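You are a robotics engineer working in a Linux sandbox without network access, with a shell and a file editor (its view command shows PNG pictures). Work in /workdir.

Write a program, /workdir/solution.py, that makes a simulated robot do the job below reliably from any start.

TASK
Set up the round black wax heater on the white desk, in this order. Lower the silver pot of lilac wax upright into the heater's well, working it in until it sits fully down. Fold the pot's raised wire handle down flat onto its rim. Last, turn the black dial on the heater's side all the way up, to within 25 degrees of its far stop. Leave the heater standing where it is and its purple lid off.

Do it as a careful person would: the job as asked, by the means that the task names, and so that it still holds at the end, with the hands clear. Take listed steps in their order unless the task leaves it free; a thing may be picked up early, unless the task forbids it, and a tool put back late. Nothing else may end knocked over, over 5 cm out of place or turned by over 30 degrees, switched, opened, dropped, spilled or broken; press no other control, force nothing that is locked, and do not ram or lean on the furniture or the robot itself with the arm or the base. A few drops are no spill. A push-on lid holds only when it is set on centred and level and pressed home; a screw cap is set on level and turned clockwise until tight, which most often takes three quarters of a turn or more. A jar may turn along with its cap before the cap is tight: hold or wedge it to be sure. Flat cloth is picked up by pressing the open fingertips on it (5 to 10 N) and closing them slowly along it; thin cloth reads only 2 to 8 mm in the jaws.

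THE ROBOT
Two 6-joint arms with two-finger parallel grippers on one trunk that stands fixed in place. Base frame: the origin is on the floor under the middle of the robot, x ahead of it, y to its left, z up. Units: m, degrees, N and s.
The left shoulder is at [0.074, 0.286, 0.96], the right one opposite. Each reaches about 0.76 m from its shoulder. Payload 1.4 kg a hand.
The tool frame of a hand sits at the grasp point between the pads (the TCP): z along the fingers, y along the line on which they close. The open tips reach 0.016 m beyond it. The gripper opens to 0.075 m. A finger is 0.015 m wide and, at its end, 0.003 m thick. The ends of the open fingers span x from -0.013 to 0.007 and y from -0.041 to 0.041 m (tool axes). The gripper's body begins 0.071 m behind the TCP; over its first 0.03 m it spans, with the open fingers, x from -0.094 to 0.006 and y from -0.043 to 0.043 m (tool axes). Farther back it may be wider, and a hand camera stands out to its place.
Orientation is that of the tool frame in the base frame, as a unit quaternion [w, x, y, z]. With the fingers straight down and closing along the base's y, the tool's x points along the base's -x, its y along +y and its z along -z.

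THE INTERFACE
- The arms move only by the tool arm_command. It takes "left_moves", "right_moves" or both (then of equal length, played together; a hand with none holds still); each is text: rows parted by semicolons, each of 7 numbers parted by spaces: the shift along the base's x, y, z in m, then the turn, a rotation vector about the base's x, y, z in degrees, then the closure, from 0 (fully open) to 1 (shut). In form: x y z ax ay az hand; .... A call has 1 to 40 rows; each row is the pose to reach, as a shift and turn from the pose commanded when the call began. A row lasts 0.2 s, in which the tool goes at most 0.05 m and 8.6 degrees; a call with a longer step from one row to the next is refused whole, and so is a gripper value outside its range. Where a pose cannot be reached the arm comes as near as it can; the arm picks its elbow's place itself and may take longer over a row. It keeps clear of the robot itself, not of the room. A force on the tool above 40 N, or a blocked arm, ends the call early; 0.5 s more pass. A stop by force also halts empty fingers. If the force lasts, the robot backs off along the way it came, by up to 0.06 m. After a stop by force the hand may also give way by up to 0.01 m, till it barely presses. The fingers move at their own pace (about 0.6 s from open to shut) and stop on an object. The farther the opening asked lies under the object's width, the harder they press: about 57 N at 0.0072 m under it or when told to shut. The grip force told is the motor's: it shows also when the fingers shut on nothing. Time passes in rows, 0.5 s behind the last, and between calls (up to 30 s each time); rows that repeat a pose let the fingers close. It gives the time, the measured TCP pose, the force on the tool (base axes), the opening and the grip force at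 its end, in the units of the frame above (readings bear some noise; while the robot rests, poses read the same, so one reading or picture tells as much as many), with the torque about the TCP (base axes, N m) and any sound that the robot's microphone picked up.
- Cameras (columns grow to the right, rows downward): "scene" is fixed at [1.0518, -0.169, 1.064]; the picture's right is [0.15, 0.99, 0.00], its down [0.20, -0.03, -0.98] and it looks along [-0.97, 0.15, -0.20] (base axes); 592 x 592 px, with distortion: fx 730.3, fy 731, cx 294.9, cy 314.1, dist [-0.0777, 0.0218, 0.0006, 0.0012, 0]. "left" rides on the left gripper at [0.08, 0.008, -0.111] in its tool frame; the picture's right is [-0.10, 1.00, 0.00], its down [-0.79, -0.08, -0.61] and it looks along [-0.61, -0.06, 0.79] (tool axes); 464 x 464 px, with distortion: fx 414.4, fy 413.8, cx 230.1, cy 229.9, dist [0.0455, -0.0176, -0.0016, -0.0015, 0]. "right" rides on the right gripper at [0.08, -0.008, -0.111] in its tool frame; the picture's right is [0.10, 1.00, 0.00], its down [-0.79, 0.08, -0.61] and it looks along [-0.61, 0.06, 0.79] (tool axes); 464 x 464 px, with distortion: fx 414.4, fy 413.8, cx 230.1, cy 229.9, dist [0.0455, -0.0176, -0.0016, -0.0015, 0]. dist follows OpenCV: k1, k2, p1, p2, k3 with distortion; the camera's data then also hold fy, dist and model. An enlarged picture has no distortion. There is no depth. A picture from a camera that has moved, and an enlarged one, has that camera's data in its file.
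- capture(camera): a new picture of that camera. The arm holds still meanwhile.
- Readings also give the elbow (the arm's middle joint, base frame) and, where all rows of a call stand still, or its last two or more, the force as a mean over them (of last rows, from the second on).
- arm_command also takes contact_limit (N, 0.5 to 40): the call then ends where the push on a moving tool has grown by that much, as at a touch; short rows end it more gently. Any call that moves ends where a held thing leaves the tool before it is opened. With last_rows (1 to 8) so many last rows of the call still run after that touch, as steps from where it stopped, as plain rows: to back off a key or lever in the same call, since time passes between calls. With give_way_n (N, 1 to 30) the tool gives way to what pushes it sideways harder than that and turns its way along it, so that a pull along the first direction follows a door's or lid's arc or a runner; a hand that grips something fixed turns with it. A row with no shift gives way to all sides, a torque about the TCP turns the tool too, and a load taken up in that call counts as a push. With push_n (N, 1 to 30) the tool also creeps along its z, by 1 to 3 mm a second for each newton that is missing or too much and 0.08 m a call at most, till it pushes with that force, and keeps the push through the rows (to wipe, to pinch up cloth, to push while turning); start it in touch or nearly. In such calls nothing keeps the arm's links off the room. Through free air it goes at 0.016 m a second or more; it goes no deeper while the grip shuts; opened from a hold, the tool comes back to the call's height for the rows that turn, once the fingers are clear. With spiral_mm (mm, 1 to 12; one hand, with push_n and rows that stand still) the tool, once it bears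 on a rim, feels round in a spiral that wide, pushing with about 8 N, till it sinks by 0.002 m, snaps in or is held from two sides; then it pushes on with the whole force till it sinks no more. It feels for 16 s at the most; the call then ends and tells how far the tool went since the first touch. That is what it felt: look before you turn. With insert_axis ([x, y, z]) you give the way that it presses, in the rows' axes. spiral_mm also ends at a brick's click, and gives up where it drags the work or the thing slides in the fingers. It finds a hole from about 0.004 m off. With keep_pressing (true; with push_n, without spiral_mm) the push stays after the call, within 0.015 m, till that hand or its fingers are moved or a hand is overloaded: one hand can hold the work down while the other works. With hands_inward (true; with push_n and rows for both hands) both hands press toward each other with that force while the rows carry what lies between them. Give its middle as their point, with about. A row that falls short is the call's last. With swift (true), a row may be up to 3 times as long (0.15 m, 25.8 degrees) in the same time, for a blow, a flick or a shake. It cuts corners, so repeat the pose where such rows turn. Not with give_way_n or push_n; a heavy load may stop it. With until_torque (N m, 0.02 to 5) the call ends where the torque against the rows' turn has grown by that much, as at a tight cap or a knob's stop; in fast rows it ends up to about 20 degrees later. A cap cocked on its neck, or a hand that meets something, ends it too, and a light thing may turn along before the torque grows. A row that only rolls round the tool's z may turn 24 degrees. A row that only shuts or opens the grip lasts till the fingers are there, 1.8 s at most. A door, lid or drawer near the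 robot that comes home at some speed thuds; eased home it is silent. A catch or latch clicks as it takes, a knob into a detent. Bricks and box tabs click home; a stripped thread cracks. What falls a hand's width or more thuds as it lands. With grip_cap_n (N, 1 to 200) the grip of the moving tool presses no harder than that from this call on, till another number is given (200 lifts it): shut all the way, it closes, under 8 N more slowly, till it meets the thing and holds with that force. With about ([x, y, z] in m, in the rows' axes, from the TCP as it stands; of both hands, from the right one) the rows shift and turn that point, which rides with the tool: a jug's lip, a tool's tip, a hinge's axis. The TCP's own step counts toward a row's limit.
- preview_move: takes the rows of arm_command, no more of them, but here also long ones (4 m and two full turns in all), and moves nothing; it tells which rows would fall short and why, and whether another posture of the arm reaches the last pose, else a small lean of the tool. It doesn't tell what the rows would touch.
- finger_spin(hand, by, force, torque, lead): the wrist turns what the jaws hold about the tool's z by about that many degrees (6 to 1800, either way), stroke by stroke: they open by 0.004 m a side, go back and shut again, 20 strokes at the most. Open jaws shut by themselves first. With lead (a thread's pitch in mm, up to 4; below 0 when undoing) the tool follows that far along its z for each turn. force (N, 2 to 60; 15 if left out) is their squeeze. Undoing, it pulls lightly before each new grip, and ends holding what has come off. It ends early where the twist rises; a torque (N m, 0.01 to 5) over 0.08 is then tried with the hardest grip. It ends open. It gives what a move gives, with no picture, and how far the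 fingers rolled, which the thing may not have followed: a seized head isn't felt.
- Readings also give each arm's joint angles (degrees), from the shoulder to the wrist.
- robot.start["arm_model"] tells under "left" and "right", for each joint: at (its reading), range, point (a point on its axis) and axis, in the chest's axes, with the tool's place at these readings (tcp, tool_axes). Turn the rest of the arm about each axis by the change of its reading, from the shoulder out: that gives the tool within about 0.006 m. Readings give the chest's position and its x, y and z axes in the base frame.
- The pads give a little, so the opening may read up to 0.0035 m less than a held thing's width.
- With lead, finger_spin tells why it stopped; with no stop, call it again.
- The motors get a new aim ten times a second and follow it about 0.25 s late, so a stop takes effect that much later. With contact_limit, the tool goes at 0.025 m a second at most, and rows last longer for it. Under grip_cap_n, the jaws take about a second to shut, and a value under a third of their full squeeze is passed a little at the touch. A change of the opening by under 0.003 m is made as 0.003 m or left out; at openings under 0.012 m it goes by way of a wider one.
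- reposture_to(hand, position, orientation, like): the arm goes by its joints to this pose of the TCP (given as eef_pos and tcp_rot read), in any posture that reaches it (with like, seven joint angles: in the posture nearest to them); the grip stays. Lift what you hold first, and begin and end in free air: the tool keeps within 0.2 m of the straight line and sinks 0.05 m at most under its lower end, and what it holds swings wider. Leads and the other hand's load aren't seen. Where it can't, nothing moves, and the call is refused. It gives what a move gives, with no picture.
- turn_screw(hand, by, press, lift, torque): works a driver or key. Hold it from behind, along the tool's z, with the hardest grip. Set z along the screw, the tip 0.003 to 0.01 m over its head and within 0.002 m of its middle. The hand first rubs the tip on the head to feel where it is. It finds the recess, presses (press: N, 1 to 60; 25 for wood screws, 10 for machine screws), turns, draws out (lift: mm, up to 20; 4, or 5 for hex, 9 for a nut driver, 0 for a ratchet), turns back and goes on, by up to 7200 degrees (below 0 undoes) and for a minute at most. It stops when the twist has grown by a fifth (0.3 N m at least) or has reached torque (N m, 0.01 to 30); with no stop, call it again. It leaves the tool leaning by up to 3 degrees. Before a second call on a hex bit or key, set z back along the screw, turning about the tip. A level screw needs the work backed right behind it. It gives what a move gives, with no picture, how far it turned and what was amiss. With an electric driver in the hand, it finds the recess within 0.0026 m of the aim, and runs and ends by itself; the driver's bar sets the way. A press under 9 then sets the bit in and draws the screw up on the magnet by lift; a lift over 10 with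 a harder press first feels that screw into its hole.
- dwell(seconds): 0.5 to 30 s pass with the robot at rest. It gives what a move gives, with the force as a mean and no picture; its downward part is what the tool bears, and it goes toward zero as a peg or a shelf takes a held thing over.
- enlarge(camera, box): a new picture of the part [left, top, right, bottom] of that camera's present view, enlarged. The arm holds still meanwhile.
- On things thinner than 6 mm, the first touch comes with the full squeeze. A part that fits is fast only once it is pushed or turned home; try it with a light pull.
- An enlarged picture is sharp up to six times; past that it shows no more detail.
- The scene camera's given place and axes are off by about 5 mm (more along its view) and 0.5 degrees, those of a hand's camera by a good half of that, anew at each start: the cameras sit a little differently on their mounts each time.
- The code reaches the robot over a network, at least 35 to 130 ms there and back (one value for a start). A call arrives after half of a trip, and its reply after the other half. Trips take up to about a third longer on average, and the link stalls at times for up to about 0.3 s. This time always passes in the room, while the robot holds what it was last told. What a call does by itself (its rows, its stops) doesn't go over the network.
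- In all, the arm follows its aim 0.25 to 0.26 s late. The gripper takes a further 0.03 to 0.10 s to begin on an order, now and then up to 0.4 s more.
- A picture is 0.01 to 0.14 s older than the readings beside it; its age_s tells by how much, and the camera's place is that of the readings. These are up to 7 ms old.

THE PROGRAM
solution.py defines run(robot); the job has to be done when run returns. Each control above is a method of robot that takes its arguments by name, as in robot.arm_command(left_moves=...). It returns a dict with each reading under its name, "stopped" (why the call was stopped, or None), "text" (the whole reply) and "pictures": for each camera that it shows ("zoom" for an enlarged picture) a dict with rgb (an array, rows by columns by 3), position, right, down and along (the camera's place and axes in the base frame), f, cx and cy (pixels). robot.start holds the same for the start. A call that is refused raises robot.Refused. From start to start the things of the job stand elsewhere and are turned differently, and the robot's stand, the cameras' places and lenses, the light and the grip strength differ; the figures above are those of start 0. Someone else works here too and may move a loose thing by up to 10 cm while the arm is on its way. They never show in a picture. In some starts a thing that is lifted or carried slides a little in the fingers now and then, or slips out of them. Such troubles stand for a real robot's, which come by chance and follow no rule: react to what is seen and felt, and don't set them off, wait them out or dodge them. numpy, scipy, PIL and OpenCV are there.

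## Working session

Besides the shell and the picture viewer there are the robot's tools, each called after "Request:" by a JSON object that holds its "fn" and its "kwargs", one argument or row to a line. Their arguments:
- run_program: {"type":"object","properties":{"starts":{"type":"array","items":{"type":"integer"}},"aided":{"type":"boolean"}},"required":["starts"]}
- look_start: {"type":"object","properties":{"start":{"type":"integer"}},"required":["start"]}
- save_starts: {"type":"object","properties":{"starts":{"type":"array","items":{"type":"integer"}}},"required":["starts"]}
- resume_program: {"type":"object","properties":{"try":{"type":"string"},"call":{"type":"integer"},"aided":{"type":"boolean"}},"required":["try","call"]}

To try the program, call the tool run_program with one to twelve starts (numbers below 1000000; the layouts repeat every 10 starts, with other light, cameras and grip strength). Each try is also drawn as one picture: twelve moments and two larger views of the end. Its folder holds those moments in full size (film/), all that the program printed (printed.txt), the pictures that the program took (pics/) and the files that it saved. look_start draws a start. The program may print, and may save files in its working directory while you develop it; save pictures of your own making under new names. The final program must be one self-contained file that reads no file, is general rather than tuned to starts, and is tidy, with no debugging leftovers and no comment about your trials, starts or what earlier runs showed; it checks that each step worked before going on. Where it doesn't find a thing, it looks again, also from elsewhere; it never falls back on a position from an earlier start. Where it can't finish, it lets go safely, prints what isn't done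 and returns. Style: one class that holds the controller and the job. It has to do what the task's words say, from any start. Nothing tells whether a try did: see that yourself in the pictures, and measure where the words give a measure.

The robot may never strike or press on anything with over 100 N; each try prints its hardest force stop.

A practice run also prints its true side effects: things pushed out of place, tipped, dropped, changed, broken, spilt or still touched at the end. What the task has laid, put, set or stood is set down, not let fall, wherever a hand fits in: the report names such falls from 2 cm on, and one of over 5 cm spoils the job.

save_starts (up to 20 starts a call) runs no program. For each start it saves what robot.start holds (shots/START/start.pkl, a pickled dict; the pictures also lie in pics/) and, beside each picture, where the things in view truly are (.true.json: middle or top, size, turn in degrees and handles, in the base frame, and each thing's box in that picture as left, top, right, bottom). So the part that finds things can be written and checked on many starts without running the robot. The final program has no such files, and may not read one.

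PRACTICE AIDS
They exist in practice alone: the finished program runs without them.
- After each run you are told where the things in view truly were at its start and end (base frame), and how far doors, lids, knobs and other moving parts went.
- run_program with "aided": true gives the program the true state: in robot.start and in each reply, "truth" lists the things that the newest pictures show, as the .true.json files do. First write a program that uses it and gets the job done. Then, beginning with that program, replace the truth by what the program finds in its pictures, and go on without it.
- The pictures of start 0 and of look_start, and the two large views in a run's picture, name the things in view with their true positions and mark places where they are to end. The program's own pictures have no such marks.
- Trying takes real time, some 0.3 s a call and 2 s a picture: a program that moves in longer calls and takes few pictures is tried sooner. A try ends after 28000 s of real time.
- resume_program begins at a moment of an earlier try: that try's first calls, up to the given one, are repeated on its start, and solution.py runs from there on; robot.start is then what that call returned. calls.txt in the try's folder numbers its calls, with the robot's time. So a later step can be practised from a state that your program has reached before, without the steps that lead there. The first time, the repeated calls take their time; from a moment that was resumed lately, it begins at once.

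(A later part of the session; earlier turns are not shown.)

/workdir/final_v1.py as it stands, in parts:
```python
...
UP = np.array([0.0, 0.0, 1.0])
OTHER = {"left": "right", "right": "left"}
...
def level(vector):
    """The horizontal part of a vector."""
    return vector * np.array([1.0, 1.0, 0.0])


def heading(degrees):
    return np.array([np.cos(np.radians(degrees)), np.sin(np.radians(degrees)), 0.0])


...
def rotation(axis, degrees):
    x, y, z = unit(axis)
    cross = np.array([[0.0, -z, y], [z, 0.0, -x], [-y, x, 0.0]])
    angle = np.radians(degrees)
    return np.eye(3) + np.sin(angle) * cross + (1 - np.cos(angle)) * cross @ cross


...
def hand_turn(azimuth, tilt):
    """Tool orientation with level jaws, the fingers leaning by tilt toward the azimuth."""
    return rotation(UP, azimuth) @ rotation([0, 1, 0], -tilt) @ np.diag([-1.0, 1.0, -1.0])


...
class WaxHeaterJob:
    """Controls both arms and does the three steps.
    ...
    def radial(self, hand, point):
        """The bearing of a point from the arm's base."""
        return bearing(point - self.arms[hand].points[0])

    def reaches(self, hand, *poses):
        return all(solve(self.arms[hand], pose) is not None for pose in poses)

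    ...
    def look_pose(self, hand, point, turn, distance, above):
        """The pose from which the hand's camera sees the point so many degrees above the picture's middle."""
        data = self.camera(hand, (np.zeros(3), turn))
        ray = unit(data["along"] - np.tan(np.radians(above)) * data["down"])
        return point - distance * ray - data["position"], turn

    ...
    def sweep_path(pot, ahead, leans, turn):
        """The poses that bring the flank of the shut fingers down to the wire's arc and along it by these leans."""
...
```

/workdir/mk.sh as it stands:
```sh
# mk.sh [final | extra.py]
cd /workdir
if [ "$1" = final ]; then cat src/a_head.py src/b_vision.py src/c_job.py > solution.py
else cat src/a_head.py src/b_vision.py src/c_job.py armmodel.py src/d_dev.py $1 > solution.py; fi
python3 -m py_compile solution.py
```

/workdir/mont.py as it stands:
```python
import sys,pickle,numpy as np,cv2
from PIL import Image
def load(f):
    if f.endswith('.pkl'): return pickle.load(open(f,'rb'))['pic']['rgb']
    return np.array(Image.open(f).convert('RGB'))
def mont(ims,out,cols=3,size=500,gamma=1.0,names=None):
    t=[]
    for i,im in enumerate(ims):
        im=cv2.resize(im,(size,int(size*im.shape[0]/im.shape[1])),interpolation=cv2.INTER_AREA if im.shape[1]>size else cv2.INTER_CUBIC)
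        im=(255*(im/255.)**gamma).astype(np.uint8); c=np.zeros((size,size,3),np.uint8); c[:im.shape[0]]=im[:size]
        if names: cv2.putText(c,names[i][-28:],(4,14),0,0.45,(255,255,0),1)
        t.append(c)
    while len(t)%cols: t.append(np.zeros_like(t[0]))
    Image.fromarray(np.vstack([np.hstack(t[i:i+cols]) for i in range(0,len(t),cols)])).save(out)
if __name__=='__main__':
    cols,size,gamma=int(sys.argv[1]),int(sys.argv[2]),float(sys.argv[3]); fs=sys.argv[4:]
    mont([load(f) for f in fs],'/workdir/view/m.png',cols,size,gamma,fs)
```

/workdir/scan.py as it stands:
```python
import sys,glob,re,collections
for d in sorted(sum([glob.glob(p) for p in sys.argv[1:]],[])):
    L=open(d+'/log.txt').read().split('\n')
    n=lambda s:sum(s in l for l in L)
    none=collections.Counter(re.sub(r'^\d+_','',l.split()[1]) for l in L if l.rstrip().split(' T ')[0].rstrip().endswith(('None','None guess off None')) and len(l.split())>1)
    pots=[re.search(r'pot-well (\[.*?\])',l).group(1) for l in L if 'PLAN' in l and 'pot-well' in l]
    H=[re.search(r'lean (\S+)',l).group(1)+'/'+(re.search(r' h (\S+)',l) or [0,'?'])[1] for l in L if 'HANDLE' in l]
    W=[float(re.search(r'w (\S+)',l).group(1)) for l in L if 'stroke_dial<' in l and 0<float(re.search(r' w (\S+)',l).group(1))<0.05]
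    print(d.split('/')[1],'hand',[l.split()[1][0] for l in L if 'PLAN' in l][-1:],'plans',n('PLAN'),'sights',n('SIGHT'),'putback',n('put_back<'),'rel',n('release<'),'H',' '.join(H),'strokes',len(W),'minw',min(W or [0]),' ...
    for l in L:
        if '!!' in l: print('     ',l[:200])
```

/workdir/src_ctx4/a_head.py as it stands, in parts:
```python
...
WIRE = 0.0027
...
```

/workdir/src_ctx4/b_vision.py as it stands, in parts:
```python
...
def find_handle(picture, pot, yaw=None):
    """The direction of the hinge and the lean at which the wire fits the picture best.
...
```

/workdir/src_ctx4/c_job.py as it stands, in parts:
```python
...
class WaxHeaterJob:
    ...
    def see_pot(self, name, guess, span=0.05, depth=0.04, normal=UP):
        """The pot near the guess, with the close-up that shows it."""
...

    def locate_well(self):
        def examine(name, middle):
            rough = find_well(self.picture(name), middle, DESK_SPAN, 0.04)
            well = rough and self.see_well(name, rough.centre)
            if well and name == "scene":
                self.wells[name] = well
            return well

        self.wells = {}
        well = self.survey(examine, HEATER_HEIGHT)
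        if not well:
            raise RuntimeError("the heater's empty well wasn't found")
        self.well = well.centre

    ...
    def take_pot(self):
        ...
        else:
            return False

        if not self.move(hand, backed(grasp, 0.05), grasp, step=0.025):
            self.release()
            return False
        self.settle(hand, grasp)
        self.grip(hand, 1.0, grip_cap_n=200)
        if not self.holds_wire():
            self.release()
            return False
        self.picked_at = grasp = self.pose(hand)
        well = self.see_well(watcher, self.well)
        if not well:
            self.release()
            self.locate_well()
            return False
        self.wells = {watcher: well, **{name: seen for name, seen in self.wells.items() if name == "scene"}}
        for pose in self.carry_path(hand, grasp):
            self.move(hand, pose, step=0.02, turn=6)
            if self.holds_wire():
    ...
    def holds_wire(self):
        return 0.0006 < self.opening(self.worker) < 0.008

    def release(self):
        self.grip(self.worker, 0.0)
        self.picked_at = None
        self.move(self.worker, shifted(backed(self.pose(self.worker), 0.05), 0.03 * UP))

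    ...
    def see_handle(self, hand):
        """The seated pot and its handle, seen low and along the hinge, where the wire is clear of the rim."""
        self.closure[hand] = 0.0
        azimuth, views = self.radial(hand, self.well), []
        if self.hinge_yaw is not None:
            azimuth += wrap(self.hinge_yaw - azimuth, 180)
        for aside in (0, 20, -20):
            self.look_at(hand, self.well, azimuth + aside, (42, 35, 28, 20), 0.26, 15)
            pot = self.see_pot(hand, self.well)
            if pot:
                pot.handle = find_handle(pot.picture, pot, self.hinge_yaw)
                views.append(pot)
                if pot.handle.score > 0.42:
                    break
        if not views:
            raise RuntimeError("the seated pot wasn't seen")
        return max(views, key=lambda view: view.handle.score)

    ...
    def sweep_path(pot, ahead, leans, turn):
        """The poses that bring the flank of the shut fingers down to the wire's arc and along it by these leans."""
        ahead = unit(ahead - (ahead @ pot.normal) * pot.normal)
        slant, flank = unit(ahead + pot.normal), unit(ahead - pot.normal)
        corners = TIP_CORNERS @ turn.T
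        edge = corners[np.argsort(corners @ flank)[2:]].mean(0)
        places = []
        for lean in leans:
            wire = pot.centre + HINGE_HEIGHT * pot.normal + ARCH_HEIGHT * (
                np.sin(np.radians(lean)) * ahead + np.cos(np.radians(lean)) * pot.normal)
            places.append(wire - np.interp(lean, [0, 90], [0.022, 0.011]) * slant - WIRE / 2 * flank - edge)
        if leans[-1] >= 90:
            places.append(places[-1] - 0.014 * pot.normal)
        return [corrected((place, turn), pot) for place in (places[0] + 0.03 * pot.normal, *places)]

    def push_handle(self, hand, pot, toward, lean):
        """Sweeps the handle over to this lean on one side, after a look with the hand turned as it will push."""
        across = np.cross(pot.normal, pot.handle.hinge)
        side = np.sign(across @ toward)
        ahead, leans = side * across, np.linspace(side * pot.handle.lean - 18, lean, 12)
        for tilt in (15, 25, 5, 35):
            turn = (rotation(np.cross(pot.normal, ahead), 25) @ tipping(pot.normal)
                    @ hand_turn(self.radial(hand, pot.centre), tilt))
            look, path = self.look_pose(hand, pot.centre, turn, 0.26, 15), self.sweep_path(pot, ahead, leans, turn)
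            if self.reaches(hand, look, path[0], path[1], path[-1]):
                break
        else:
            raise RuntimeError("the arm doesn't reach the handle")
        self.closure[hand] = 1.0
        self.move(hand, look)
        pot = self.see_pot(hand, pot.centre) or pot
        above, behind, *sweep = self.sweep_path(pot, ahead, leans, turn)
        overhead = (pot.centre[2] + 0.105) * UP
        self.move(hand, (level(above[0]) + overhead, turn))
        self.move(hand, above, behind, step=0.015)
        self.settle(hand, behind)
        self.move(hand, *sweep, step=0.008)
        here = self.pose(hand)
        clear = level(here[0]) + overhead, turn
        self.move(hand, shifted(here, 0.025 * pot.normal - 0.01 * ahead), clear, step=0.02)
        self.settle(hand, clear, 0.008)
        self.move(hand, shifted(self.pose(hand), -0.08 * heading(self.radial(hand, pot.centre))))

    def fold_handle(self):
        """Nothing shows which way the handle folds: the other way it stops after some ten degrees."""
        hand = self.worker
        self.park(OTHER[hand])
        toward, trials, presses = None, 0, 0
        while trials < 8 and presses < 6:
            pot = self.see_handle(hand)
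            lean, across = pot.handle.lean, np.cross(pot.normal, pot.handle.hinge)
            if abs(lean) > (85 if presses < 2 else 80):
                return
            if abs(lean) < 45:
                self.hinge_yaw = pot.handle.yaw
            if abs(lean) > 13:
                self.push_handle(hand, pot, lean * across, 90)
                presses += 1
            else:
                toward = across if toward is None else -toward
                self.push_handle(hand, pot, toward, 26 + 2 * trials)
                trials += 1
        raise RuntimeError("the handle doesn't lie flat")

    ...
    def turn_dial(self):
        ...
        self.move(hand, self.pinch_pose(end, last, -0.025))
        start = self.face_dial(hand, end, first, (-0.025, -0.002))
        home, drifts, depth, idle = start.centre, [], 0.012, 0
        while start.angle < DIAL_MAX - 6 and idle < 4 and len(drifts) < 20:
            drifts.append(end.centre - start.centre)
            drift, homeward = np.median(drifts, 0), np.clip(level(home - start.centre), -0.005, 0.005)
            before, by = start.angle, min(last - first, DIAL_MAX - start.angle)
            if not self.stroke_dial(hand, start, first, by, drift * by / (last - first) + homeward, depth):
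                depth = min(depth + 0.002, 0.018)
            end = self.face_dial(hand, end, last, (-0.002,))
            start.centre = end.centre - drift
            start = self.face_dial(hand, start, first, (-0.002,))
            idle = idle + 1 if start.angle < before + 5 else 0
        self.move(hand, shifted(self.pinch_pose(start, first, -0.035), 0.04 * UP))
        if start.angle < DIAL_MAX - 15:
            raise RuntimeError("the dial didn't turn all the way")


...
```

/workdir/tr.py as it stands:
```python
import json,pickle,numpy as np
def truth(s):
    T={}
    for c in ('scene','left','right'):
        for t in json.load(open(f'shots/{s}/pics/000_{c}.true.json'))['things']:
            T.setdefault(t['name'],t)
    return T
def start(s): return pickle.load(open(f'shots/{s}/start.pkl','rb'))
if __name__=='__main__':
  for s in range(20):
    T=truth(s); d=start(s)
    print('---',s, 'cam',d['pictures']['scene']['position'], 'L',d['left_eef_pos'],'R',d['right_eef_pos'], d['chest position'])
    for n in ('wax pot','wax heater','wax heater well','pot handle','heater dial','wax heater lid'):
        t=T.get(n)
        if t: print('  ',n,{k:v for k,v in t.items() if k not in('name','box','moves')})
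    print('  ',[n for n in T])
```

```bash
cd /workdir && python3 scan.py 'runs/017*' 'runs/015*' 'runs/014*' | cut -c1-260; grep -n -E 'HANDLE|push_handle' runs/017_start49/log.txt | cut -c1-210 | head -70
```

```text
014_start21 hand ['r'] plans 2 sights 8 putback 0 rel 1 H 2.0/92.8 9.0/100.0 -19.0/71.0 -88.5/2.5 strokes 5 minw 0.0327 none {'s_see_well_examine': 1}   
014_start26 hand ['l'] plans 3 sights 7 putback 0 rel 1 H 1.0/89.3 10.5/100.0 -21.0/68.6 -93.5/-0.0 strokes 6 minw 0.0328 none {}   
014_start30 hand ['r'] plans 2 sights 6 putback 0 rel 1 H 3.0/92.5 9.5/100.0 -15.5/77.4 -88.5/1.6 strokes 5 minw 0.0329 none {}   
014_start31 hand ['r'] plans 4 sights 11 putback 0 rel 2 H 2.0/91.5 9.0/100.0 -20.5/69.5 -90.0/0.4 strokes 5 minw 0.0326 none {'l_see_pot_sight_pot': 1, 's_see_pot_sight_pot': 1, 'None': 1} moved [141.0 -178.0 -24.0] [126.0 -181.0 -24.0]
         !! #13 stopped: stopped in row 4 (right hand): the held thing left the tool; the commanded pose is now the measured one stopped in row 4 (right hand): the held thing left the tool; the commanded po
014_start32 hand ['r'] plans 4 sights 10 putback 0 rel 2 H -1.0/90.0 10.0/100.0 -13.5/76.3 -86.5/3.6 strokes 5 minw 0.0327 none {'s_see_pot_sight_pot': 8, 'None': 1} moved [222.0 -185.0 -24.0] [286.0 -163.0 -24.0]
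         !! #67 right hand out of reach, approached as far as the arm can: row 2 (row 2: the arm can't take that pose from this posture; short by 0.008 m and 0.0 degrees)
         !! #68 right hand out of reach, approached as far as the arm can: row 1 (row 1: the arm can't take that pose from this posture; short by 0.014 m and 2.0 degrees)
         !! #69 right hand out of reach, approached as far as the arm can: row 1 (row 1: the arm can't take that pose from this posture; short by 0.014 m and 2.0 degrees)
         !! #70 right hand out of reach, approached as far as the arm can: row 1 (row 1: the arm can't take that pose from this posture; short by 0.014 m and 2.0 degrees)
         !! #81 right hand out of reach, approached as far as the arm can: row 4 (row 4: joint 4 at its end (1 is at the shoulder); short by 0.008 m and 1.0 degrees)
         !! #91 right hand out of reach, approached as far as the arm can: row 6 (row 6: the arm can't take that pose from this posture; short by 0.016 m and 0.0 degrees)
         !! #92 right hand out of reach, approached as far as the arm can: row 1 (row 1: the arm can't take that pose from this posture; short by 0.013 m and 1.0 degrees)
         !! #93 right hand out of reach, approached as far as the arm can: row 1 (row 1: the arm can't take that pose from this posture; short by 0.016 m and 0.0 degrees)
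         !! #94 right hand out of reach, approached as far as the arm can: row 1 (row 1: the arm can't take that pose from this posture; short by 0.015 m and 0.0 degrees)
014_start33 hand ['r'] plans 4 sights 8 putback 0 rel 2 H -0.5/89.8 21.5/67.6 88.5/2.1 strokes 6 minw 0.0326 none {'s_see_pot_sight_pot': 1, 'None': 1} moved [184.0 -183.0 -24.0] [253.0 -111.0 -24.0]
015_start34 hand ['l'] plans 2 sights 7 putback 0 rel 1 H -5.0/84.9 11.0/100.0 -23.0/66.2 -90.0/1.3 strokes 5 minw 0.0328 none {}   
015_start35 hand ['l'] plans 2 sights 8 putback 0 rel 1 H 3.0/87.6 26.0/63.9 90.5/1.6 strokes 5 minw 0.0328 none {}   
015_start36 hand ['l'] plans 3 sights 7 putback 0 rel 1 H -3.0/86.2 10.0/100.0 -28.0/61.4 -91.0/1.1 strokes 6 minw 0.0325 none {}   
015_start37 hand ['r'] plans 2 sights 10 putback 0 rel 1 H 0.0/90.2 15.0/74.6 89.0/2.2 strokes 5 minw 0.0328 none {'s_see_pot_examine': 1, 's_see_pot_sight_pot': 9}   
015_start38 hand ['r'] plans 2 sights 8 putback 0 rel 1 H 6.0/82.7 19.0/70.7 89.5/1.0 strokes 6 minw 0.0135 none {}   
         !! #94 stopped: stopped in row 10 (right hand): the held thing left the tool; the commanded pose is now the measured one stopped in row 10 (right hand): the held thing left the tool; the commanded 
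         !! #104 stopped: stopped in row 10 (right hand): the held thing left the tool; the commanded pose is now the measured one stopped in row 10 (right hand): the held thing left the tool; the commanded
         !! #133 stopped: stopped in row 10 (right hand): the held thing left the tool; the commanded pose is now the measured one stopped in row 10 (right hand): the held thing left the tool; the commanded
015_start39 hand ['r'] plans 6 sights 10 putback 0 rel 3 H 1.0/88.9 12.5/77.3 -10.5/100.0 15.0/74.0 93.0/0.9 strokes 5 minw 0.0328 none {'l_see_pot_sight_pot': 2, 's_see_pot_sight_pot': 5, 'None': 2} moved [185.0 -133.0 -24.0] [245.0 -116.0 -24.0]
         !! #14 stopped: stopped in row 4 (right hand): the held thing left the tool; the commanded pose is now the measured one stopped in row 4 (right hand): the held thing left the tool; the commanded po
015_start40 hand ['r'] plans 2 sights 7 putback 0 rel 1 H 2.0/91.9 9.5/100.0 -18.5/71.2 -85.5/4.9 strokes 5 minw 0.0328 none {}   
015_start41 hand ['r'] plans 2 sights 8 putback 0 rel 1 H 2.0/91.8 9.5/100.0 -21.5/68.6 -89.5/2.1 strokes 5 minw 0.0327 none {}   
015_start42 hand ['r'] plans 2 sights 14 putback 0 rel 1 H -1.0/90.4 8.0/100.0 -14.0/76.1 -88.5/3.8 strokes 5 minw 0.0328 none {}   
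         !! #65 right hand out of reach, approached as far as the arm can: row 4 (row 4: joint 4 at its end (1 is at the shoulder); short by 0.008 m and 0.0 degrees)
         !! #69 right hand out of reach, approached as far as the arm can: row 2 (row 2: the arm can't take that pose from this posture; short by 0.014 m and 0.0 degrees)
         !! #70 right hand out of reach, approached as far as the arm can: row 1 (row 1: the arm can't take that pose from this posture; short by 0.02 m and 1.0 degrees)
         !! #71 right hand out of reach, approached as far as the arm can: row 1 (row 1: the arm can't take that pose from this posture; short by 0.018 m and 1.0 degrees)
         !! #72 right hand out of reach, approached as far as the arm can: row 1 (row 1: the arm can't take that pose from this posture; short by 0.021 m and 1.0 degrees)
         !! #82 right hand out of reach, approached as far as the arm can: row 4 (row 4: joint 4 at its end (1 is at the shoulder); short by 0.007 m and 1.0 degrees)
         !! #93 right hand out of reach, approached as far as the arm can: row 6 (row 6: the arm can't take that pose from this posture; short by 0.015 m and 0.0 degrees)
         !! #94 right hand out of reach, approached as far as the arm can: row 1 (row 1: the arm can't take that pose from this posture; short by 0.014 m and 0.0 degrees)
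         !! #95 right hand out of reach, approached as far as the arm can: row 1 (row 1: the arm can't take that pose from this posture; short by 0.013 m and 0.0 degrees)
         !! #96 right hand out of reach, approached as far as the arm can: row 1 (row 1: the arm can't take that pose from this posture; short by 0.013 m and 0.0 degrees)
015_start43 hand ['r'] plans 2 sights 7 putback 0 rel 1 H 3.5/89.0 21.5/68.1 93.5/0.3 strokes 5 minw 0.0327 none {}   
015_start44 hand ['l'] plans 2 sights 6 putback 0 rel 1 H 0.5/89.9 11.0/100.0 -28.5/60.6 -91.5/-0.0 strokes 5 minw 0.033 none {}   
015_start45 hand ['l'] plans 2 sights 8 putback 0 rel 1 H 1.5/89.0 17.5/73.5 93.0/0.3 strokes 5 minw 0.0326 none {}   
017_start49 hand ['r'] plans 2 sights 7 putback 0 rel 1 H -0.5/90.4 12.5/77.3 -10.5/100.0 -8.5/97.9 -10.5/100.0 22.0/67.3 84.0/5.9 84.0/5.6 strokes 5 minw 0.0325 none {'s_see_pot_sight_pot': 2}   
46: HANDLE prior 37 yaw 38 lean -0.5 score 0.62 T pot-well [2.0 2.0 0.0] tilt 0 yaw 39.0 h 90.4 heater [0.417 0.001] dial 0.0
47:#39 t48 r push_handle<fold_handle [0.34  0.002 0.957] err [-0.8 -1.3 4.6] [ 0. -0.  0.] F [-2.9, -7.6, -2.6] w 0.0 
48:  POT  022_r_see_pot_push_handle ('0.91', '[-14.1 8.1 5.9]', '(0.8 -3.4)') guess off [-4.1 4.2 -6.0]
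49:#41 t50 r push_handle<fold_handle [ 0.419 -0.025  0.943] err [-1.5 0.5 2.2] [-0. -1. -0.] F [-4.8, -4.0, -1.0] w 0.0 
50:#42 t52 r push_handle<fold_handle [ 0.423 -0.024  0.897] err [2.5 1.6 1.6] [ 0. -0.  0.] F [-0.1, 0.3, 1.4] w 0.0 
51:#43 t53 r settle<push_handle [ 0.419 -0.028  0.89 ] err [-1.9 -2.0 -4.7] [-1.  1.  0.] F [-3.4, -3.5, -0.4] w 0.0 
52:#44 t54 r settle<push_handle [ 0.42  -0.027  0.892] err [-0.5 -1.5 -3.4] [-0.  0.  0.] F [-2.7, -2.4, -1.8] w 0.0 
53:#45 t55 r settle<push_handle [ 0.421 -0.025  0.893] err [0.2 0.8 -1.7] [-0.  0.  0.] F [0.7, 0.1, -1.1] w 0.0 
54:#46 t58 r push_handle<fold_handle [0.394 0.011 0.901] err [1.9 0.0 7.1] [ 1.  0. -0.] F [-2.6, -4.1, -0.4] w 0.0 
55:#47 t60 r push_handle<fold_handle [0.395 0.012 0.942] err [1.2 0.8 0.7] [ 1. -1.  0.] F [-3.4, -5.5, -2.1] w 0.0 
56:#48 t61 r push_handle<fold_handle [ 0.333 -0.043  0.935] err [-2.9 -1.0 -6.6] [-1.  1.  0.] F [3.9, 4.8, 0.4] w 0.0 
59: HANDLE prior 38 yaw 38 lean 12.5 score 0.53 T pot-well [2.0 2.0 0.0] tilt 0 yaw 39.0 h 77.3 heater [0.417 0.001] dial 0.0
60:#51 t66 r push_handle<fold_handle [ 0.403 -0.078  0.945] err [-0.3 -0.7 4.1] [ 0. -1. -0.] F [-5.6, -0.6, -1.3] w 0.0 
61:  POT  024_r_see_pot_push_handle ('0.93', '[-2.2 -3.1 11.4]', '(0.6 -2.0)') guess off [7.0 -5.1 0.1]
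62:#53 t68 r push_handle<fold_handle [0.384 0.022 0.948] err [-2.4 -2.8 1.3] [1. 0. 0.] F [-3.7, -3.9, -1.7] w 0.0 
63:#54 t71 r push_handle<fold_handle [0.39  0.027 0.896] err [3.7 2.1 3.8] [ 0. -0. -0.] F [0.0, 0.3, 1.0] w 0.0 
64:#55 t72 r settle<push_handle [0.386 0.025 0.888] err [-0.4 -0.8 -3.8] [-0.  0. -0.] F [-2.8, -1.2, -0.6] w 0.0 
65:#56 t73 r settle<push_handle [0.386 0.025 0.889] err [-0.4 -0.8 -3.5] [-0.  0. -0.] F [-1.3, -1.8, -1.0] w 0.0 
66:#57 t74 r settle<push_handle [0.386 0.025 0.89 ] err [-0.4 -0.6 -2.2] [-0.  0.  0.] F [-2.4, -1.7, -1.0] w 0.0 
67:#58 t77 r push_handle<fold_handle [ 0.417 -0.013  0.906] err [-5.4 9.8 10.4] [ 2. -0.  1.] F [-3.8, -0.8, 1.1] w 0.0 
68:#59 t78 r push_handle<fold_handle [ 0.42  -0.018  0.941] err [2.8 -5.5 -5.8] [-1. -0. -0.] F [-5.3, -1.9, -1.8] w 0.0 
69:#60 t80 r settle<push_handle [ 0.421 -0.015  0.949] err [3.7 -2.5 2.5] [-0. -1. -0.] F [-5.6, -3.6, -2.0] w 0.0 
70:#61 t81 r push_handle<fold_handle [ 0.359 -0.064  0.94 ] err [-1.1 2.2 -8.5] [-1.  1. -0.] F [4.4, 2.4, 0.8] w 0.0 
73: HANDLE prior 38 yaw 39 lean -10.5 score 0.63 T pot-well [3.0 0.0 0.0] tilt 0 yaw 40.0 h 100.0 heater [0.417 0.001] dial 0.0
74:#64 t86 r push_handle<fold_handle [ 0.338 -0.001  0.956] err [-1.5 -1.1 4.7] [ 1. -0.  0.] F [-1.7, -5.5, -2.1] w 0.0 
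75:  POT  026_r_see_pot_push_handle ('0.89', '[-14.3 8.5 6.0]', '(0.8 -3.4)') guess off [-2.9 5.0 -5.7]
76:#66 t89 r push_handle<fold_handle [ 0.426 -0.034  0.943] err [-1.6 0.3 1.7] [-1. -1. -0.] F [-3.8, -4.7, -0.8] w 0.0 
77:#67 t91 r push_handle<fold_handle [ 0.431 -0.033  0.894] err [3.2 1.4 3.0] [ 0. -0. -0.] F [-0.5, 0.3, 1.5] w 0.0 
78:#68 t92 r settle<push_handle [ 0.429 -0.034  0.889] err [0.8 0.7 -1.9] [-0.  0.  0.] F [-0.3, -0.1, 1.6] w 0.0 
79:#69 t93 r settle<push_handle [ 0.428 -0.035  0.887] err [-0.5 -0.6 -4.3] [-0.  0.  0.] F [1.3, 1.8, 0.5] w 0.0 
80:#70 t94 r settle<push_handle [ 0.427 -0.035  0.886] err [-0.7 -1.0 -5.0] [-0.  0.  0.] F [3.0, 2.9, 0.1] w 0.0 
81:#71 t97 r push_handle<fold_handle [0.39  0.012 0.899] err [0.3 -0.7 6.0] [1. 0. 0.] F [-4.0, -5.1, -0.9] w 0.0 
82:#72 t99 r push_handle<fold_handle [0.391 0.011 0.941] err [0.8 -0.7 -0.2] [ 0.  0. -0.] F [-2.3, -5.3, -1.2] w 0.0 
83:#73 t100 r push_handle<fold_handle [ 0.33  -0.042  0.934] err [-1.3 0.4 -6.9] [-1.  1.  0.] F [3.0, 3.5, 0.8] w 0.0 
86: HANDLE prior 39 yaw 39 lean -8.5 score 0.63 T pot-well [3.0 0.0 0.0] tilt 0 yaw 40.0 h 97.9 heater [0.417 0.001] dial 0.0
87:#76 t106 r push_handle<fold_handle [ 0.403 -0.08   0.947] err [-1.1 -1.3 5.1] [ 0. -1. -0.] F [-5.7, 0.2, -2.6] w 0.0 
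88:  POT  028_r_see_pot_push_handle ('0.97', '[-2.8 -2.7 11.7]', '(0.6 -1.9)') guess off [7.3 -4.9 0.3]
89:#78 t108 r push_handle<fold_handle [0.401 0.006 0.946] err [2.5 -1.6 -0.3] [1. 0. 0.] F [-5.6, -3.5, -1.8] w 0.0 
90:#79 t110 r push_handle<fold_handle [0.401 0.009 0.907] err [2.4 1.7 7.3] [ 0. -0. -0.] F [-0.2, -0.2, 0.7] w 0.0 
91:#80 t111 r settle<push_handle [0.398 0.008 0.898] err [-0.5 0.4 -1.8] [-0.  0. -0.] F [0.6, -0.5, 1.2] w 0.0 
92:#81 t113 r push_handle<fold_handle [ 0.41  -0.015  0.896] err [-15.7 11.8 1.5] [1. 2. 1.] F [-7.5, 1.1, -0.4] w 0.0 
93:#82 t115 r push_handle<fold_handle [ 0.421 -0.026  0.932] err [10.9 -11.7 -14.9] [-2. -0. -1.] F [-0.6, 0.4, -2.0] w 0.0 
94:#83 t116 r settle<push_handle [ 0.415 -0.017  0.947] err [4.3 -2.4 0.3] [-0. -1. -0.] F [10.6, 3.7, 2.1] w 0.0 
95:#84 t118 r push_handle<fold_handle [ 0.351 -0.065  0.95 ] err [-2.6 3.6 2.7] [-0.  0. -0.] F [5.0, 1.9, 0.7] w 0.0 
98: HANDLE prior 39 yaw 41 lean -10.5 score 0.68 T pot-well [3.0 -2.0 0.0] tilt 0 yaw 42.0 h 100.0 heater [0.417 0.001] dial 0.0
99:#87 t123 r push_handle<fold_handle [ 0.337 -0.003  0.954] err [-2.1 -0.8 3.8] [ 1. -1.  0.] F [-2.1, -5.2, -2.2] w 0.0 
100:  POT  030_r_see_pot_push_handle ('0.91', '[-14.5 8.2 5.6]', '(0.7 -3.4)') guess off [-3.5 4.8 -5.9]
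101:#89 t125 r push_handle<fold_handle [ 0.428 -0.035  0.944] err [-0.5 1.0 3.3] [-0. -1. -1.] F [0.5, 2.2, 1.1] w 0.0 
102:#90 t127 r push_handle<fold_handle [ 0.431 -0.034  0.892] err [2.9 1.6 1.7] [ 0. -0.  0.] F [-0.7, 1.5, 1.3] w 0.0 
103:#91 t128 r settle<push_handle [ 0.428 -0.037  0.886] err [-0.4 -1.3 -4.1] [-0.  0.  0.] F [-0.7, 0.1, 0.8] w 0.0 
104:#92 t129 r settle<push_handle [ 0.427 -0.037  0.887] err [-1.3 -1.1 -3.2] [-0.  0.  0.] F [0.1, -0.2, -0.9] w 0.0 
105:#93 t130 r settle<push_handle [ 0.428 -0.037  0.889] err [-0.5 -1.2 -1.5] [-0.  0. -0.] F [-2.1, -1.4, -0.8] w 0.0 
106:#94 t133 r push_handle<fold_handle [0.388 0.013 0.896] err [1.3 -0.2 5.5] [ 0. -0.  0.] F [-2.9, -5.9, -0.4] w 0.0 
107:#95 t135 r push_handle<fold_handle [0.388 0.013 0.941] err [-0.2 0.1 0.3] [ 0. -0. -0.] F [-3.8, -5.4, -1.9] w 0.0 
108:#96 t137 r push_handle<fold_handle [ 0.328 -0.039  0.935] err [-0.1 1.1 -6.2] [-1.  1.  0.] F [4.9, 7.2, 0.8] w 0.0 
111: HANDLE prior 41 yaw 41 lean 22.0 score 0.67 T pot-well [3.0 -2.0 0.0] tilt 0 yaw 42.0 h 67.3 heater [0.417 0.001] dial 0.0
112:#99 t142 r push_handle<fold_handle [ 0.339 -0.007  0.954] err [-0.1 -1.9 3.7] [ 1. -0.  1.] F [-2.8, -4.6, -1.7] w 0.0 
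113:  POT  032_r_see_pot_push_handle ('0.94', '[-14.3 8.4 6.1]', '(0.7 -3.4)') guess off [-4.0 7.2 -5.6]
114:#101 t144 r push_handle<fold_handle [ 0.406 -0.011  0.942] err [-1.3 -0.6 0.9] [-0. -1. -0.] F [-4.1, -4.8, -2.4] w 0.0 
115:#102 t145 r push_handle<fold_handle [ 0.409 -0.008  0.904] err [1.6 3.1 6.3] [-0. -0.  0.] F [0.2, 0.4, 1.8] w 0.0 
116:#103 t146 r settle<push_handle [ 0.406 -0.013  0.891] err [-1.8 -1.8 -7.1] [-1.  1. -0.] F [0.9, 3.0, 0.8] w 0.0 
117:#104 t148 r settle<push_handle [ 0.406 -0.013  0.891] err [-1.9 -2.2 -6.6] [-1.  1. -0.] F [-1.8, -0.6, -2.3] w 0.0 
118:#105 t148 r settle<push_handle [ 0.408 -0.009  0.897] err [1.1 1.5 -0.6] [0. 0. 0.] F [0.2, 1.2, -1.5] w 0.0 
119:#106 t153 r push_handle<fold_handle [0.37  0.037 0.845] err [3.2 1.0 12.4] [ 2. -0.  0.] F [-0.2, -2.0, 1.1] w 0.0 
120:#107 t156 r push_handle<fold_handle [0.369 0.035 0.938] err [-0.8 -2.0 -3.5] [-0.  0. -0.] F [-3.1, -6.0, -1.5] w 0.0 
121:#108 t157 r push_handle<fold_handle [ 0.31  -0.017  0.929] err [1.3 1.0 -8.5] [-1.  1.  0.] F [3.2, 4.2, 0.3] w 0.0 
124: HANDLE prior 41 yaw 46 lean 84.0 score 0.63 T pot-well [3.0 -2.0 0.0] tilt 0 yaw 42.0 h 5.9 heater [0.417 0.001] dial 0.0
125:#111 t162 r push_handle<fold_handle [ 0.336 -0.008  0.953] err [-0.9 -0.9 4.2] [ 1. -0.  1.] F [-2.5, -7.2, -2.2] w 0.0 
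126:  POT  034_r_see_pot_push_handle ('0.72', '[-10.8 8.4 3.7]', '(1.6 -4.7)') guess off [-0.8 6.8 -8.0]
127:#113 t164 r push_handle<fold_handle [0.369 0.027 0.941] err [-4.0 1.2 2.3] [ 0. -0. -0.] F [-3.4, -5.4, -1.0] w 0.0 
```

```bash
cd /workdir && sed -n 124,142p runs/017_start49/log.txt | cut -c1-200; for d in runs/014* runs/015*; do echo $d; grep -E 'HANDLE|push_handle<' $d/log.txt | awk '/HANDLE/{n=0; for(i=1;i<=NF;i++) if($i=="h") printf "   h=%s\n", $(i+1); next} {n++; if(n==4){sub(/.*fold_handle/,""); printf "%s", $0}}' | cut -c1-130; done
```

```text
 HANDLE prior 41 yaw 46 lean 84.0 score 0.63 T pot-well [3.0 -2.0 0.0] tilt 0 yaw 42.0 h 5.9 heater [0.417 0.001] dial 0.0
#111 t162 r push_handle<fold_handle [ 0.336 -0.008  0.953] err [-0.9 -0.9 4.2] [ 1. -0.  1.] F [-2.5, -7.2, -2.2] w 0.0 
  POT  034_r_see_pot_push_handle ('0.72', '[-10.8 8.4 3.7]', '(1.6 -4.7)') guess off [-0.8 6.8 -8.0]
#113 t164 r push_handle<fold_handle [0.369 0.027 0.941] err [-4.0 1.2 2.3] [ 0. -0. -0.] F [-3.4, -5.4, -1.0] w 0.0 
#114 t167 r push_handle<fold_handle [0.377 0.028 0.869] err [3.7 2.5 2.7] [ 0. -0. -0.] F [-1.5, 0.4, 1.7] w 0.0 
#115 t168 r settle<push_handle [0.374 0.025 0.863] err [0.5 -1.1 -3.6] [-1.  0.  0.] F [1.4, 1.6, 1.0] w 0.0 
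#116 t169 r settle<push_handle [0.374 0.024 0.862] err [0.4 -1.6 -4.0] [-0.  0. -0.] F [-0.6, -0.1, 0.3] w 0.0 
#117 t170 r settle<push_handle [0.373 0.024 0.862] err [-0.7 -1.7 -4.2] [-1.  0.  0.] F [4.0, 7.6, -1.1] w 0.0 
#118 t172 r push_handle<fold_handle [0.369 0.033 0.842] err [1.3 2.3 12.0] [ 1. -1.  0.] F [-0.4, 0.1, 1.7] w 0.0 
#119 t174 r push_handle<fold_handle [0.37  0.03  0.932] err [1.0 -2.8 -6.9] [-1.  0. -0.] F [-1.4, -3.6, -0.6] w 0.0 
#120 t176 r push_handle<fold_handle [ 0.309 -0.02   0.926] err [-1.4 2.2 -5.8] [-1.  1.  0.] F [3.3, 4.7, 0.0] w 0.0 
#121 t178 r swing<look_at [ 0.35  -0.063  0.914] err [0.1 0.6 4.7] [-0. -0. -1.] F [2.7, 2.9, 0.9] w 0.075 
  POT  035_r_see_pot_see_handle ('0.87', '[-9.9 1.4 11.7]', '(0.4 -3.7)') guess off [-13.8 -4.3 14.2]
 HANDLE prior 41 yaw 47 lean 84.0 score 0.62 T pot-well [3.0 -2.0 0.0] tilt 0 yaw 42.0 h 5.6 heater [0.417 0.001] dial 0.0
#123 t180 l swing<park [0.293 0.386 1.001] err [-1.8 0.7 1.0] [ 0. -0. -0.] F [-1.7, -0.6, -1.4] w 0.075 
#124 t183 r swing<look_at [ 0.435 -0.192  0.913] err [-2.7 -1.8 1.9] [ 0. -0.  0.] F [-4.1, 0.3, -0.9] w 0.075 
  POT  036_r_see_pot_search_dial ('0.95', '[8.1 -4.2 12.2]', '(-0.5 -1.9)') guess off [4.2 -9.8 14.7]
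 DIAL0 right [ 0.463 -0.1    0.8  ] angle -120 score 0.52 az 109.5 T pot-well [3.0 -2.0 0.0] tilt 0 yaw 42.0 h 5.6 heater [0.417 0.001] dial 0.0
#127 t186 r swing<turn_dial [ 0.482 -0.154  0.847] err [5.4 -0.9 2.7] [-0. -0.  0.] F [1.8, -1.3, 1.9] w 0.0561 
runs/014_start21
   h=92.8
 [0.399 0.002 0.904] err [3.7 -3.2 8.5] [ 1. -1. -0.] F [-1.7, -6.1, -0.6] w 0.0    h=100.0
 [ 0.418 -0.021  0.897] err [-0.5 1.8 2.9] [ 0. -1.  0.] F [-5.0, -1.7, -0.5] w 0.0    h=71.0
 [ 0.441 -0.048  0.846] err [-0.6 2.1 13.4] [ 0.  0. -0.] F [3.9, 1.0, 7.9] w 0.0    h=2.5
runs/014_start26
   h=89.3
 [0.413 0.078 0.898] err [-8.6 -6.0 2.0] [-1.  2. -0.] F [-4.6, -0.8, 0.2] w 0.0    h=100.0
 [0.392 0.047 0.899] err [2.2 1.4 4.9] [-1. -0.  0.] F [-0.4, 3.2, 0.3] w 0.0    h=68.6
 [0.372 0.017 0.841] err [4.8 0.9 9.3] [ 1. -1. -0.] F [-1.1, 1.8, 4.5] w 0.0    h=-0.0
runs/014_start30
   h=92.5
 [0.372 0.035 0.896] err [6.2 -8.5 2.4] [-1. -1. -0.] F [-1.3, -5.1, -0.3] w 0.0    h=100.0
 [0.386 0.024 0.899] err [-2.0 3.4 8.4] [ 0. -1. -0.] F [-5.3, -2.9, -1.4] w 0.0    h=77.4
 [ 0.411 -0.001  0.836] err [-1.5 5.1 6.5] [ 0. -0. -0.] F [-2.8, -0.1, 3.2] w 0.0    h=1.6
runs/014_start31
   h=91.5
 [0.411 0.002 0.895] err [6.1 -9.1 2.1] [-1. -1. -0.] F [-1.3, -4.8, 0.0] w 0.0    h=100.0
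 [ 0.426 -0.015  0.892] err [-0.7 0.9 0.1] [-1.  0. -0.] F [-6.4, -1.8, -0.5] w 0.0    h=69.5
 [ 0.448 -0.039  0.835] err [-1.7 4.8 4.5] [ 1. -0.  0.] F [-2.2, -0.2, 2.4] w 0.0    h=0.4
runs/014_start32
   h=90.0
 [0.409 0.081 0.902] err [7.1 -3.0 14.5] [ 1. -1. -0.] F [-0.7, -4.3, 1.3] w 0.0    h=100.0
 [0.425 0.064 0.902] err [0.4 3.5 11.7] [ 1. -1. -0.] F [-6.7, -4.1, -1.4] w 0.0    h=76.3
 [0.451 0.038 0.841] err [0.2 2.2 13.9] [ 1. -1. -0.] F [-2.5, -0.9, 1.6] w 0.0    h=3.6
runs/014_start33
   h=89.8
 [0.362 0.057 0.903] err [1.3 2.3 7.1] [ 1. -0.  0.] F [-2.4, -5.7, -1.0] w 0.0    h=67.6
 [0.339 0.082 0.849] err [5.6 -0.2 14.6] [ 1. -1. -0.] F [0.5, -0.1, 1.9] w 0.0    h=2.1
runs/015_start34
   h=84.9
 [0.383 0.111 0.891] err [-6.0 -5.3 -0.4] [-0.  1. -0.] F [-4.9, -0.5, 0.4] w 0.0    h=100.0
 [0.371 0.085 0.891] err [1.0 -0.9 7.3] [-1. -1. -0.] F [-2.5, 3.4, 0.3] w 0.0    h=66.2
 [0.357 0.057 0.836] err [5.8 2.3 12.8] [ 0. -1.  0.] F [0.0, -0.2, 3.5] w 0.0    h=1.3
runs/015_start35
   h=87.6
 [0.382 0.124 0.881] err [-3.3 1.5 -3.6] [1. 0. 0.] F [-3.9, -0.1, -0.9] w 0.0    h=63.9
 [0.407 0.152 0.838] err [1.1 -3.2 14.6] [-1. -1. -0.] F [-1.6, -0.2, 2.6] w 0.0    h=1.6
runs/015_start36
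   h=86.2
 [0.417 0.073 0.903] err [-4.7 -7.7 5.6] [-1. -0. -1.] F [-4.3, -1.0, 0.7] w 0.0    h=100.0
 [0.392 0.041 0.888] err [-1.4 2.3 -4.0] [-0.  1. -1.] F [-3.2, 4.3, -0.6] w 0.0    h=61.4
 [0.377 0.008 0.843] err [3.3 1.6 14.0] [-0. -1. -0.] F [-0.8, 1.9, 2.3] w 0.0    h=1.1
runs/015_start37
   h=90.2
 [0.352 0.065 0.907] err [1.3 0.3 8.8] [ 1. -0.  0.] F [-1.4, -4.8, -0.4] w 0.0    h=74.6
 [0.325 0.093 0.846] err [0.2 0.2 7.6] [ 1.  0. -0.] F [0.3, -0.2, 1.4] w 0.0    h=2.2
runs/015_start38
   h=82.7
 [0.393 0.024 0.903] err [1.3 -3.4 -2.3] [ 0.  0. -0.] F [-2.7, -5.1, -1.6] w 0.0    h=70.7
 [0.367 0.056 0.853] err [2.7 0.8 9.6] [ 1. -0.  0.] F [0.8, -0.6, 1.9] w 0.0    h=1.0
runs/015_start39
   h=88.9
 [0.397 0.011 0.898] err [0.9 -2.4 7.0] [ 0. -0.  0.] F [-3.1, -4.3, -0.3] w 0.0    h=77.3
 [ 0.417 -0.01   0.905] err [-7.5 8.1 11.7] [ 1. -0.  1.] F [-5.9, -1.1, -0.8] w 0.0    h=100.0
 [0.395 0.014 0.899] err [1.5 -0.8 9.5] [ 1. -0.  0.] F [-2.1, -3.2, -0.2] w 0.0    h=74.0
 [0.375 0.043 0.835] err [3.2 0.9 5.8] [ 0. -0. -0.] F [-0.9, -1.4, 2.2] w 0.0    h=0.9
runs/015_start40
   h=91.9
 [0.379 0.04  0.894] err [7.0 -8.4 -0.2] [-1. -0. -1.] F [-1.9, -7.6, -0.6] w 0.0    h=100.0
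 [0.394 0.028 0.894] err [-0.5 2.4 5.2] [ 0. -1.  0.] F [-6.1, -3.4, -0.6] w 0.0    h=71.2
 [0.423 0.005 0.845] err [3.0 4.9 16.8] [ 0. -2.  0.] F [0.2, -0.2, 1.5] w 0.0    h=4.9
runs/015_start41
   h=91.8
 [0.405 0.004 0.901] err [2.4 -4.9 7.6] [ 0. -0.  0.] F [-1.3, -3.1, -0.5] w 0.0    h=100.0
 [ 0.425 -0.017  0.894] err [-0.7 1.2 2.4] [-0. -1. -0.] F [-6.9, -2.8, -0.8] w 0.0    h=68.6
 [ 0.45  -0.042  0.843] err [0.6 3.0 13.6] [ 1. -1. -0.] F [4.2, 2.2, 2.5] w 0.0    h=2.1
runs/015_start42
   h=90.4
 [0.41  0.081 0.903] err [7.0 -4.4 13.0] [ 1. -1. -0.] F [-0.5, -3.8, 0.6] w 0.0    h=100.0
 [0.426 0.061 0.904] err [0.5 2.2 11.6] [ 1. -1.  0.] F [-7.5, -4.0, -1.5] w 0.0    h=76.1
 [0.451 0.037 0.842] err [-0.2 2.6 12.9] [ 0. -1. -0.] F [-1.9, -0.9, 0.4] w 0.0    h=3.8
runs/015_start43
   h=89.0
 [0.36  0.044 0.892] err [-0.2 -3.0 -2.3] [-0.  1.  1.] F [-1.6, -4.7, -0.8] w 0.0    h=68.1
 [0.336 0.075 0.845] err [4.5 0.9 12.1] [ 0. -1. -0.] F [0.4, 0.3, 3.6] w 0.0    h=0.3
runs/015_start44
   h=89.9
 [0.383 0.117 0.903] err [-0.7 -3.5 5.5] [-1. -1.  0.] F [-4.6, -0.2, 0.0] w 0.0    h=100.0
 [0.36  0.088 0.885] err [-3.3 2.0 -3.7] [-0.  1. -0.] F [-2.8, 3.7, -0.4] w 0.0    h=60.6
 [0.348 0.054 0.844] err [2.3 -0.3 16.7] [-0. -1. -0.] F [-0.7, 0.3, 7.5] w 0.0    h=-0.0
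runs/015_start45
   h=89.0
 [0.383 0.123 0.897] err [0.1 -1.9 6.3] [-0. -1. -0.] F [-5.4, 0.4, 0.1] w 0.0    h=73.5
 [0.406 0.155 0.843] err [1.7 -1.9 15.1] [-0. -1. -0.] F [0.5, 0.3, 6.4] w 0.0    h=0.3
```

```bash
cd /workdir && cat lib.py | head -40; cat > reach_test.py <<'E'
import pickle, json, glob, numpy as np
exec(open('final_v1.py').read())
for n in range(10):
    st = pickle.load(open(f'shots/{n}/start.pkl','rb'))
    class R: start = st
    J = WaxHeaterJob(R)
    T = json.load(open(glob.glob(f'shots/{n}/pics/*scene*.true.json')[0]))
    T = T if isinstance(T, list) else T.get('things', T)
    h = [t for t in T if t['name']=='wax heater'][0]
    c = np.array(h['centre']) + [0,0,0.047+0.008]
    for hand in OTHER:
        out=[]
        for tilt in (5,15,25,35):
            s=''
            for side in (1,-1):
                ahead = side*heading(J.radial(hand,c)+90)
                pot = SimpleNamespace(centre=c, normal=UP, wrist=c)
                turn = rotation(np.cross(UP, ahead), 25) @ hand_turn(J.radial(hand, c), tilt)
                ok=[]
                for lo,hi in ((-28,30),(0,90)):
                    path = J.sweep_path(pot, ahead, np.linspace(lo,hi,12), turn)
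                    look = J.look_pose(hand, c, turn, 0.26, 15)
                    over = [(level(p[0]) + (c[2]+0.105)*UP, turn) for p in (path[0], path[-1])]
                    ok.append(''.join('+' if J.reaches(hand,*p) else '-' for p in ([look],[path[0],path[1],path[-1]],over)))
                s+=' '+'/'.join(ok)
            out.append(f'{tilt}:{s}')
        print(n,hand[0],c[:2].round(3),' | '.join(out))
E
python3 reach_test.py
```

```text
import pickle,time,sys,glob,warnings
for f in ('a_head','b_vision'): exec(open(f'/workdir/src/{f}.py').read())
np.set_printoptions(precision=4,suppress=True,linewidth=200)
from tr import *
from mont import mont
def L(f): return pickle.load(open(f,'rb'))
def draw(pic,curves,gamma=0.7,scale=2):
    im=cv2.resize((255*(pic['rgb']/255.)**gamma).astype(np.uint8),None,fx=scale,fy=scale,interpolation=cv2.INTER_CUBIC)
    for C in curves:
        for u,v in (project(pic,C)+0.5)*scale-0.5:
            if abs(u)<5000 and abs(v)<5000: cv2.circle(im,(int(round(u)),int(round(v))),2,(255,0,0),-1)
    return im
0 l [0.382 0.037] 5: +++/++- +++/++- | 15: +++/+++ +++/+++ | 25: +++/+++ +++/+++ | 35: +++/+++ +++/+++
0 r [0.382 0.037] 5: -+-/--- -+-/--- | 15: +++/+++ +++/+++ | 25: +++/+++ +++/+++ | 35: +++/+++ +++/+++
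1 l [0.417 0.001] 5: -+-/--- -+-/--- | 15: +++/+++ +++/+++ | 25: +++/+++ +++/+++ | 35: +++/+++ +++/+++
1 r [0.417 0.001] 5: -+-/--- -+-/--- | 15: +++/+++ +++/+++ | 25: +++/+++ +++/+++ | 35: +++/+++ +++/+++
2 l [0.417 0.072] 5: +++/++- +++/++- | 15: +++/+++ +++/+++ | 25: +++/+++ +++/+++ | 35: +++/+++ +++/+++
2 r [0.417 0.072] 5: ---/--- ---/--- | 15: ++-/++- ++-/++- | 25: +++/+++ +++/+++ | 35: +++/+++ +++/+++
3 l [0.382 0.037] 5: +++/++- +++/++- | 15: +++/+++ +++/+++ | 25: +++/+++ +++/+++ | 35: +++/+++ +++/+++
3 r [0.382 0.037] 5: -+-/--- -+-/--- | 15: +++/+++ +++/+++ | 25: +++/+++ +++/+++ | 35: +++/+++ +++/+++
4 l [0.382 0.107] 5: +++/+++ +++/+++ | 15: +++/+++ +++/+++ | 25: +++/+++ +++/+++ | 35: +++/+++ +++/+++
4 r [0.382 0.107] 5: ---/--- ---/--- | 15: ++-/+-- ++-/+-- | 25: +++/+++ +++/+++ | 35: +++/+++ +++/+++
5 l [0.382 0.108] 5: +++/+++ +++/+++ | 15: +++/+++ +++/+++ | 25: +++/+++ +++/+++ | 35: +++/+++ +++/+++
5 r [0.382 0.108] 5: ---/--- ---/--- | 15: ++-/+-- ++-/+-- | 25: +++/+++ +++/+++ | 35: +++/+++ +++/+++
6 l [0.417 0.072] 5: +++/++- +++/++- | 15: +++/+++ +++/+++ | 25: +++/+++ +++/+++ | 35: +++/+++ +++/+++
6 r [0.417 0.072] 5: ---/--- ---/--- | 15: ++-/++- ++-/++- | 25: +++/+++ +++/+++ | 35: +++/+++ +++/+++
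7 l [0.382 0.037] 5: +++/++- +++/++- | 15: +++/+++ +++/+++ | 25: +++/+++ +++/+++ | 35: +++/+++ +++/+++
7 r [0.382 0.037] 5: -+-/--- -+-/--- | 15: +++/+++ +++/+++ | 25: +++/+++ +++/+++ | 35: +++/+++ +++/+++
8 l [0.417 0.001] 5: -+-/--- -+-/--- | 15: +++/+++ +++/+++ | 25: +++/+++ +++/+++ | 35: +++/+++ +++/+++
8 r [0.417 0.001] 5: -+-/--- -+-/--- | 15: +++/+++ +++/+++ | 25: +++/+++ +++/+++ | 35: +++/+++ +++/+++
9 l [0.417 0.001] 5: -+-/--- -+-/--- | 15: +++/+++ +++/+++ | 25: +++/+++ +++/+++ | 35: +++/+++ +++/+++
9 r [0.417 0.001] 5: -+-/--- -+-/--- | 15: +++/+++ +++/+++ | 25: +++/+++ +++/+++ | 35: +++/+++ +++/+++
```

```bash
cd /workdir && python3 - <<'E'
p='src/c_job.py'; s=open(p).read()
def rep(a,b):
    global s
    assert s.count(a)==1,(s.count(a),a)
    s=s.replace(a,b)
rep("""            places.append(wire - np.interp(lean, [0, 90], [0.022, 0.011]) * slant - WIRE / 2 * flank - edge)
        if leans[-1] >= 90:
            places.append(places[-1] - 0.014 * pot.normal)
""","""            places.append(wire - np.interp(lean, [0, 90], [0.027, 0.011]) * slant - WIRE / 2 * flank - edge)
        places.append(places[-1] - (0.02 if leans[-1] >= 90 else 0.004) * pot.normal)
""")
rep('''        """The poses that bring the flank of the shut fingers down to the wire's arc and along it by these leans."""
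''','''        """The poses that bring the flank of the shut fingers down to the wire's arc and along it by these leans.

        The last one lies deeper, since the joints' friction holds the hand up.
        """
''')
rep("""        for tilt in (15, 25, 5, 35):
""","""        overhead = (pot.centre[2] + 0.105) * UP
        for tilt in (15, 25, 35, 5):
""")
rep("""            if self.reaches(hand, look, path[0], path[1], path[-1]):
                break
""","""            raised = [(level(place) + overhead, turn) for place, _ in (path[0], path[-1])]
            if self.reaches(hand, look, path[1], path[-1], *raised):
                break
""")
rep("""        above, behind, *sweep = self.sweep_path(pot, ahead, leans, turn)
        overhead = (pot.centre[2] + 0.105) * UP
""","""        above, behind, *sweep = self.sweep_path(pot, ahead, leans, turn)
""")
rep("self.push_handle(hand, pot, toward, 26 + 2 * trials)","self.push_handle(hand, pot, toward, 26 + 4 * (trials // 2))")
rep("""    def locate_well(self):
""","""    def see_seated_pot(self, hand):
        \"\"\"The pot in the heater. Where that has been moved, its new place is kept.\"\"\"
        pot = self.see_pot(hand, self.well)
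        if not pot:
            pot = self.see_pot(hand, self.well, 0.13)
            self.well = pot.centre if pot else self.well
        return pot

    def locate_well(self):
""")
rep("""            pot = self.see_pot(hand, self.well)
            if pot:
                pot.handle = find_handle(pot.picture, pot, self.hinge_yaw)""","""            pot = self.see_seated_pot(hand)
            if pot:
                pot.handle = find_handle(pot.picture, pot, self.hinge_yaw)""")
rep("""            pot = self.see_pot(hand, self.well)
            if not pot:
                continue""","""            pot = self.see_seated_pot(hand)
            if not pot:
                continue""")
rep("""        if not self.holds_wire():
            self.release()
            return False
        self.picked_at = grasp""","""        if not self.holds_wire():
            print("The fingers missed the pot's handle.")
            self.release()
            return False
        self.picked_at = grasp""")
rep("""            if not self.holds_wire():
                self.release()
                return False
        return True""","""            if not self.holds_wire():
                print("The pot slipped out of the fingers.")
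                self.release()
                return False
        return True""")
rep("""        if not self.holds_wire():
            self.release()
        return False""","""        if not self.holds_wire():
            print("The pot slipped out of the fingers at the well.")
            self.release()
        return False""")
rep("""                depth = min(depth + 0.002, 0.018)
""","""                print("The fingers slipped off the dial.")
                depth = min(depth + 0.002, 0.018)
""")
open(p,'w').write(s)
E
sh mk.sh
```

```text
(no output)
```

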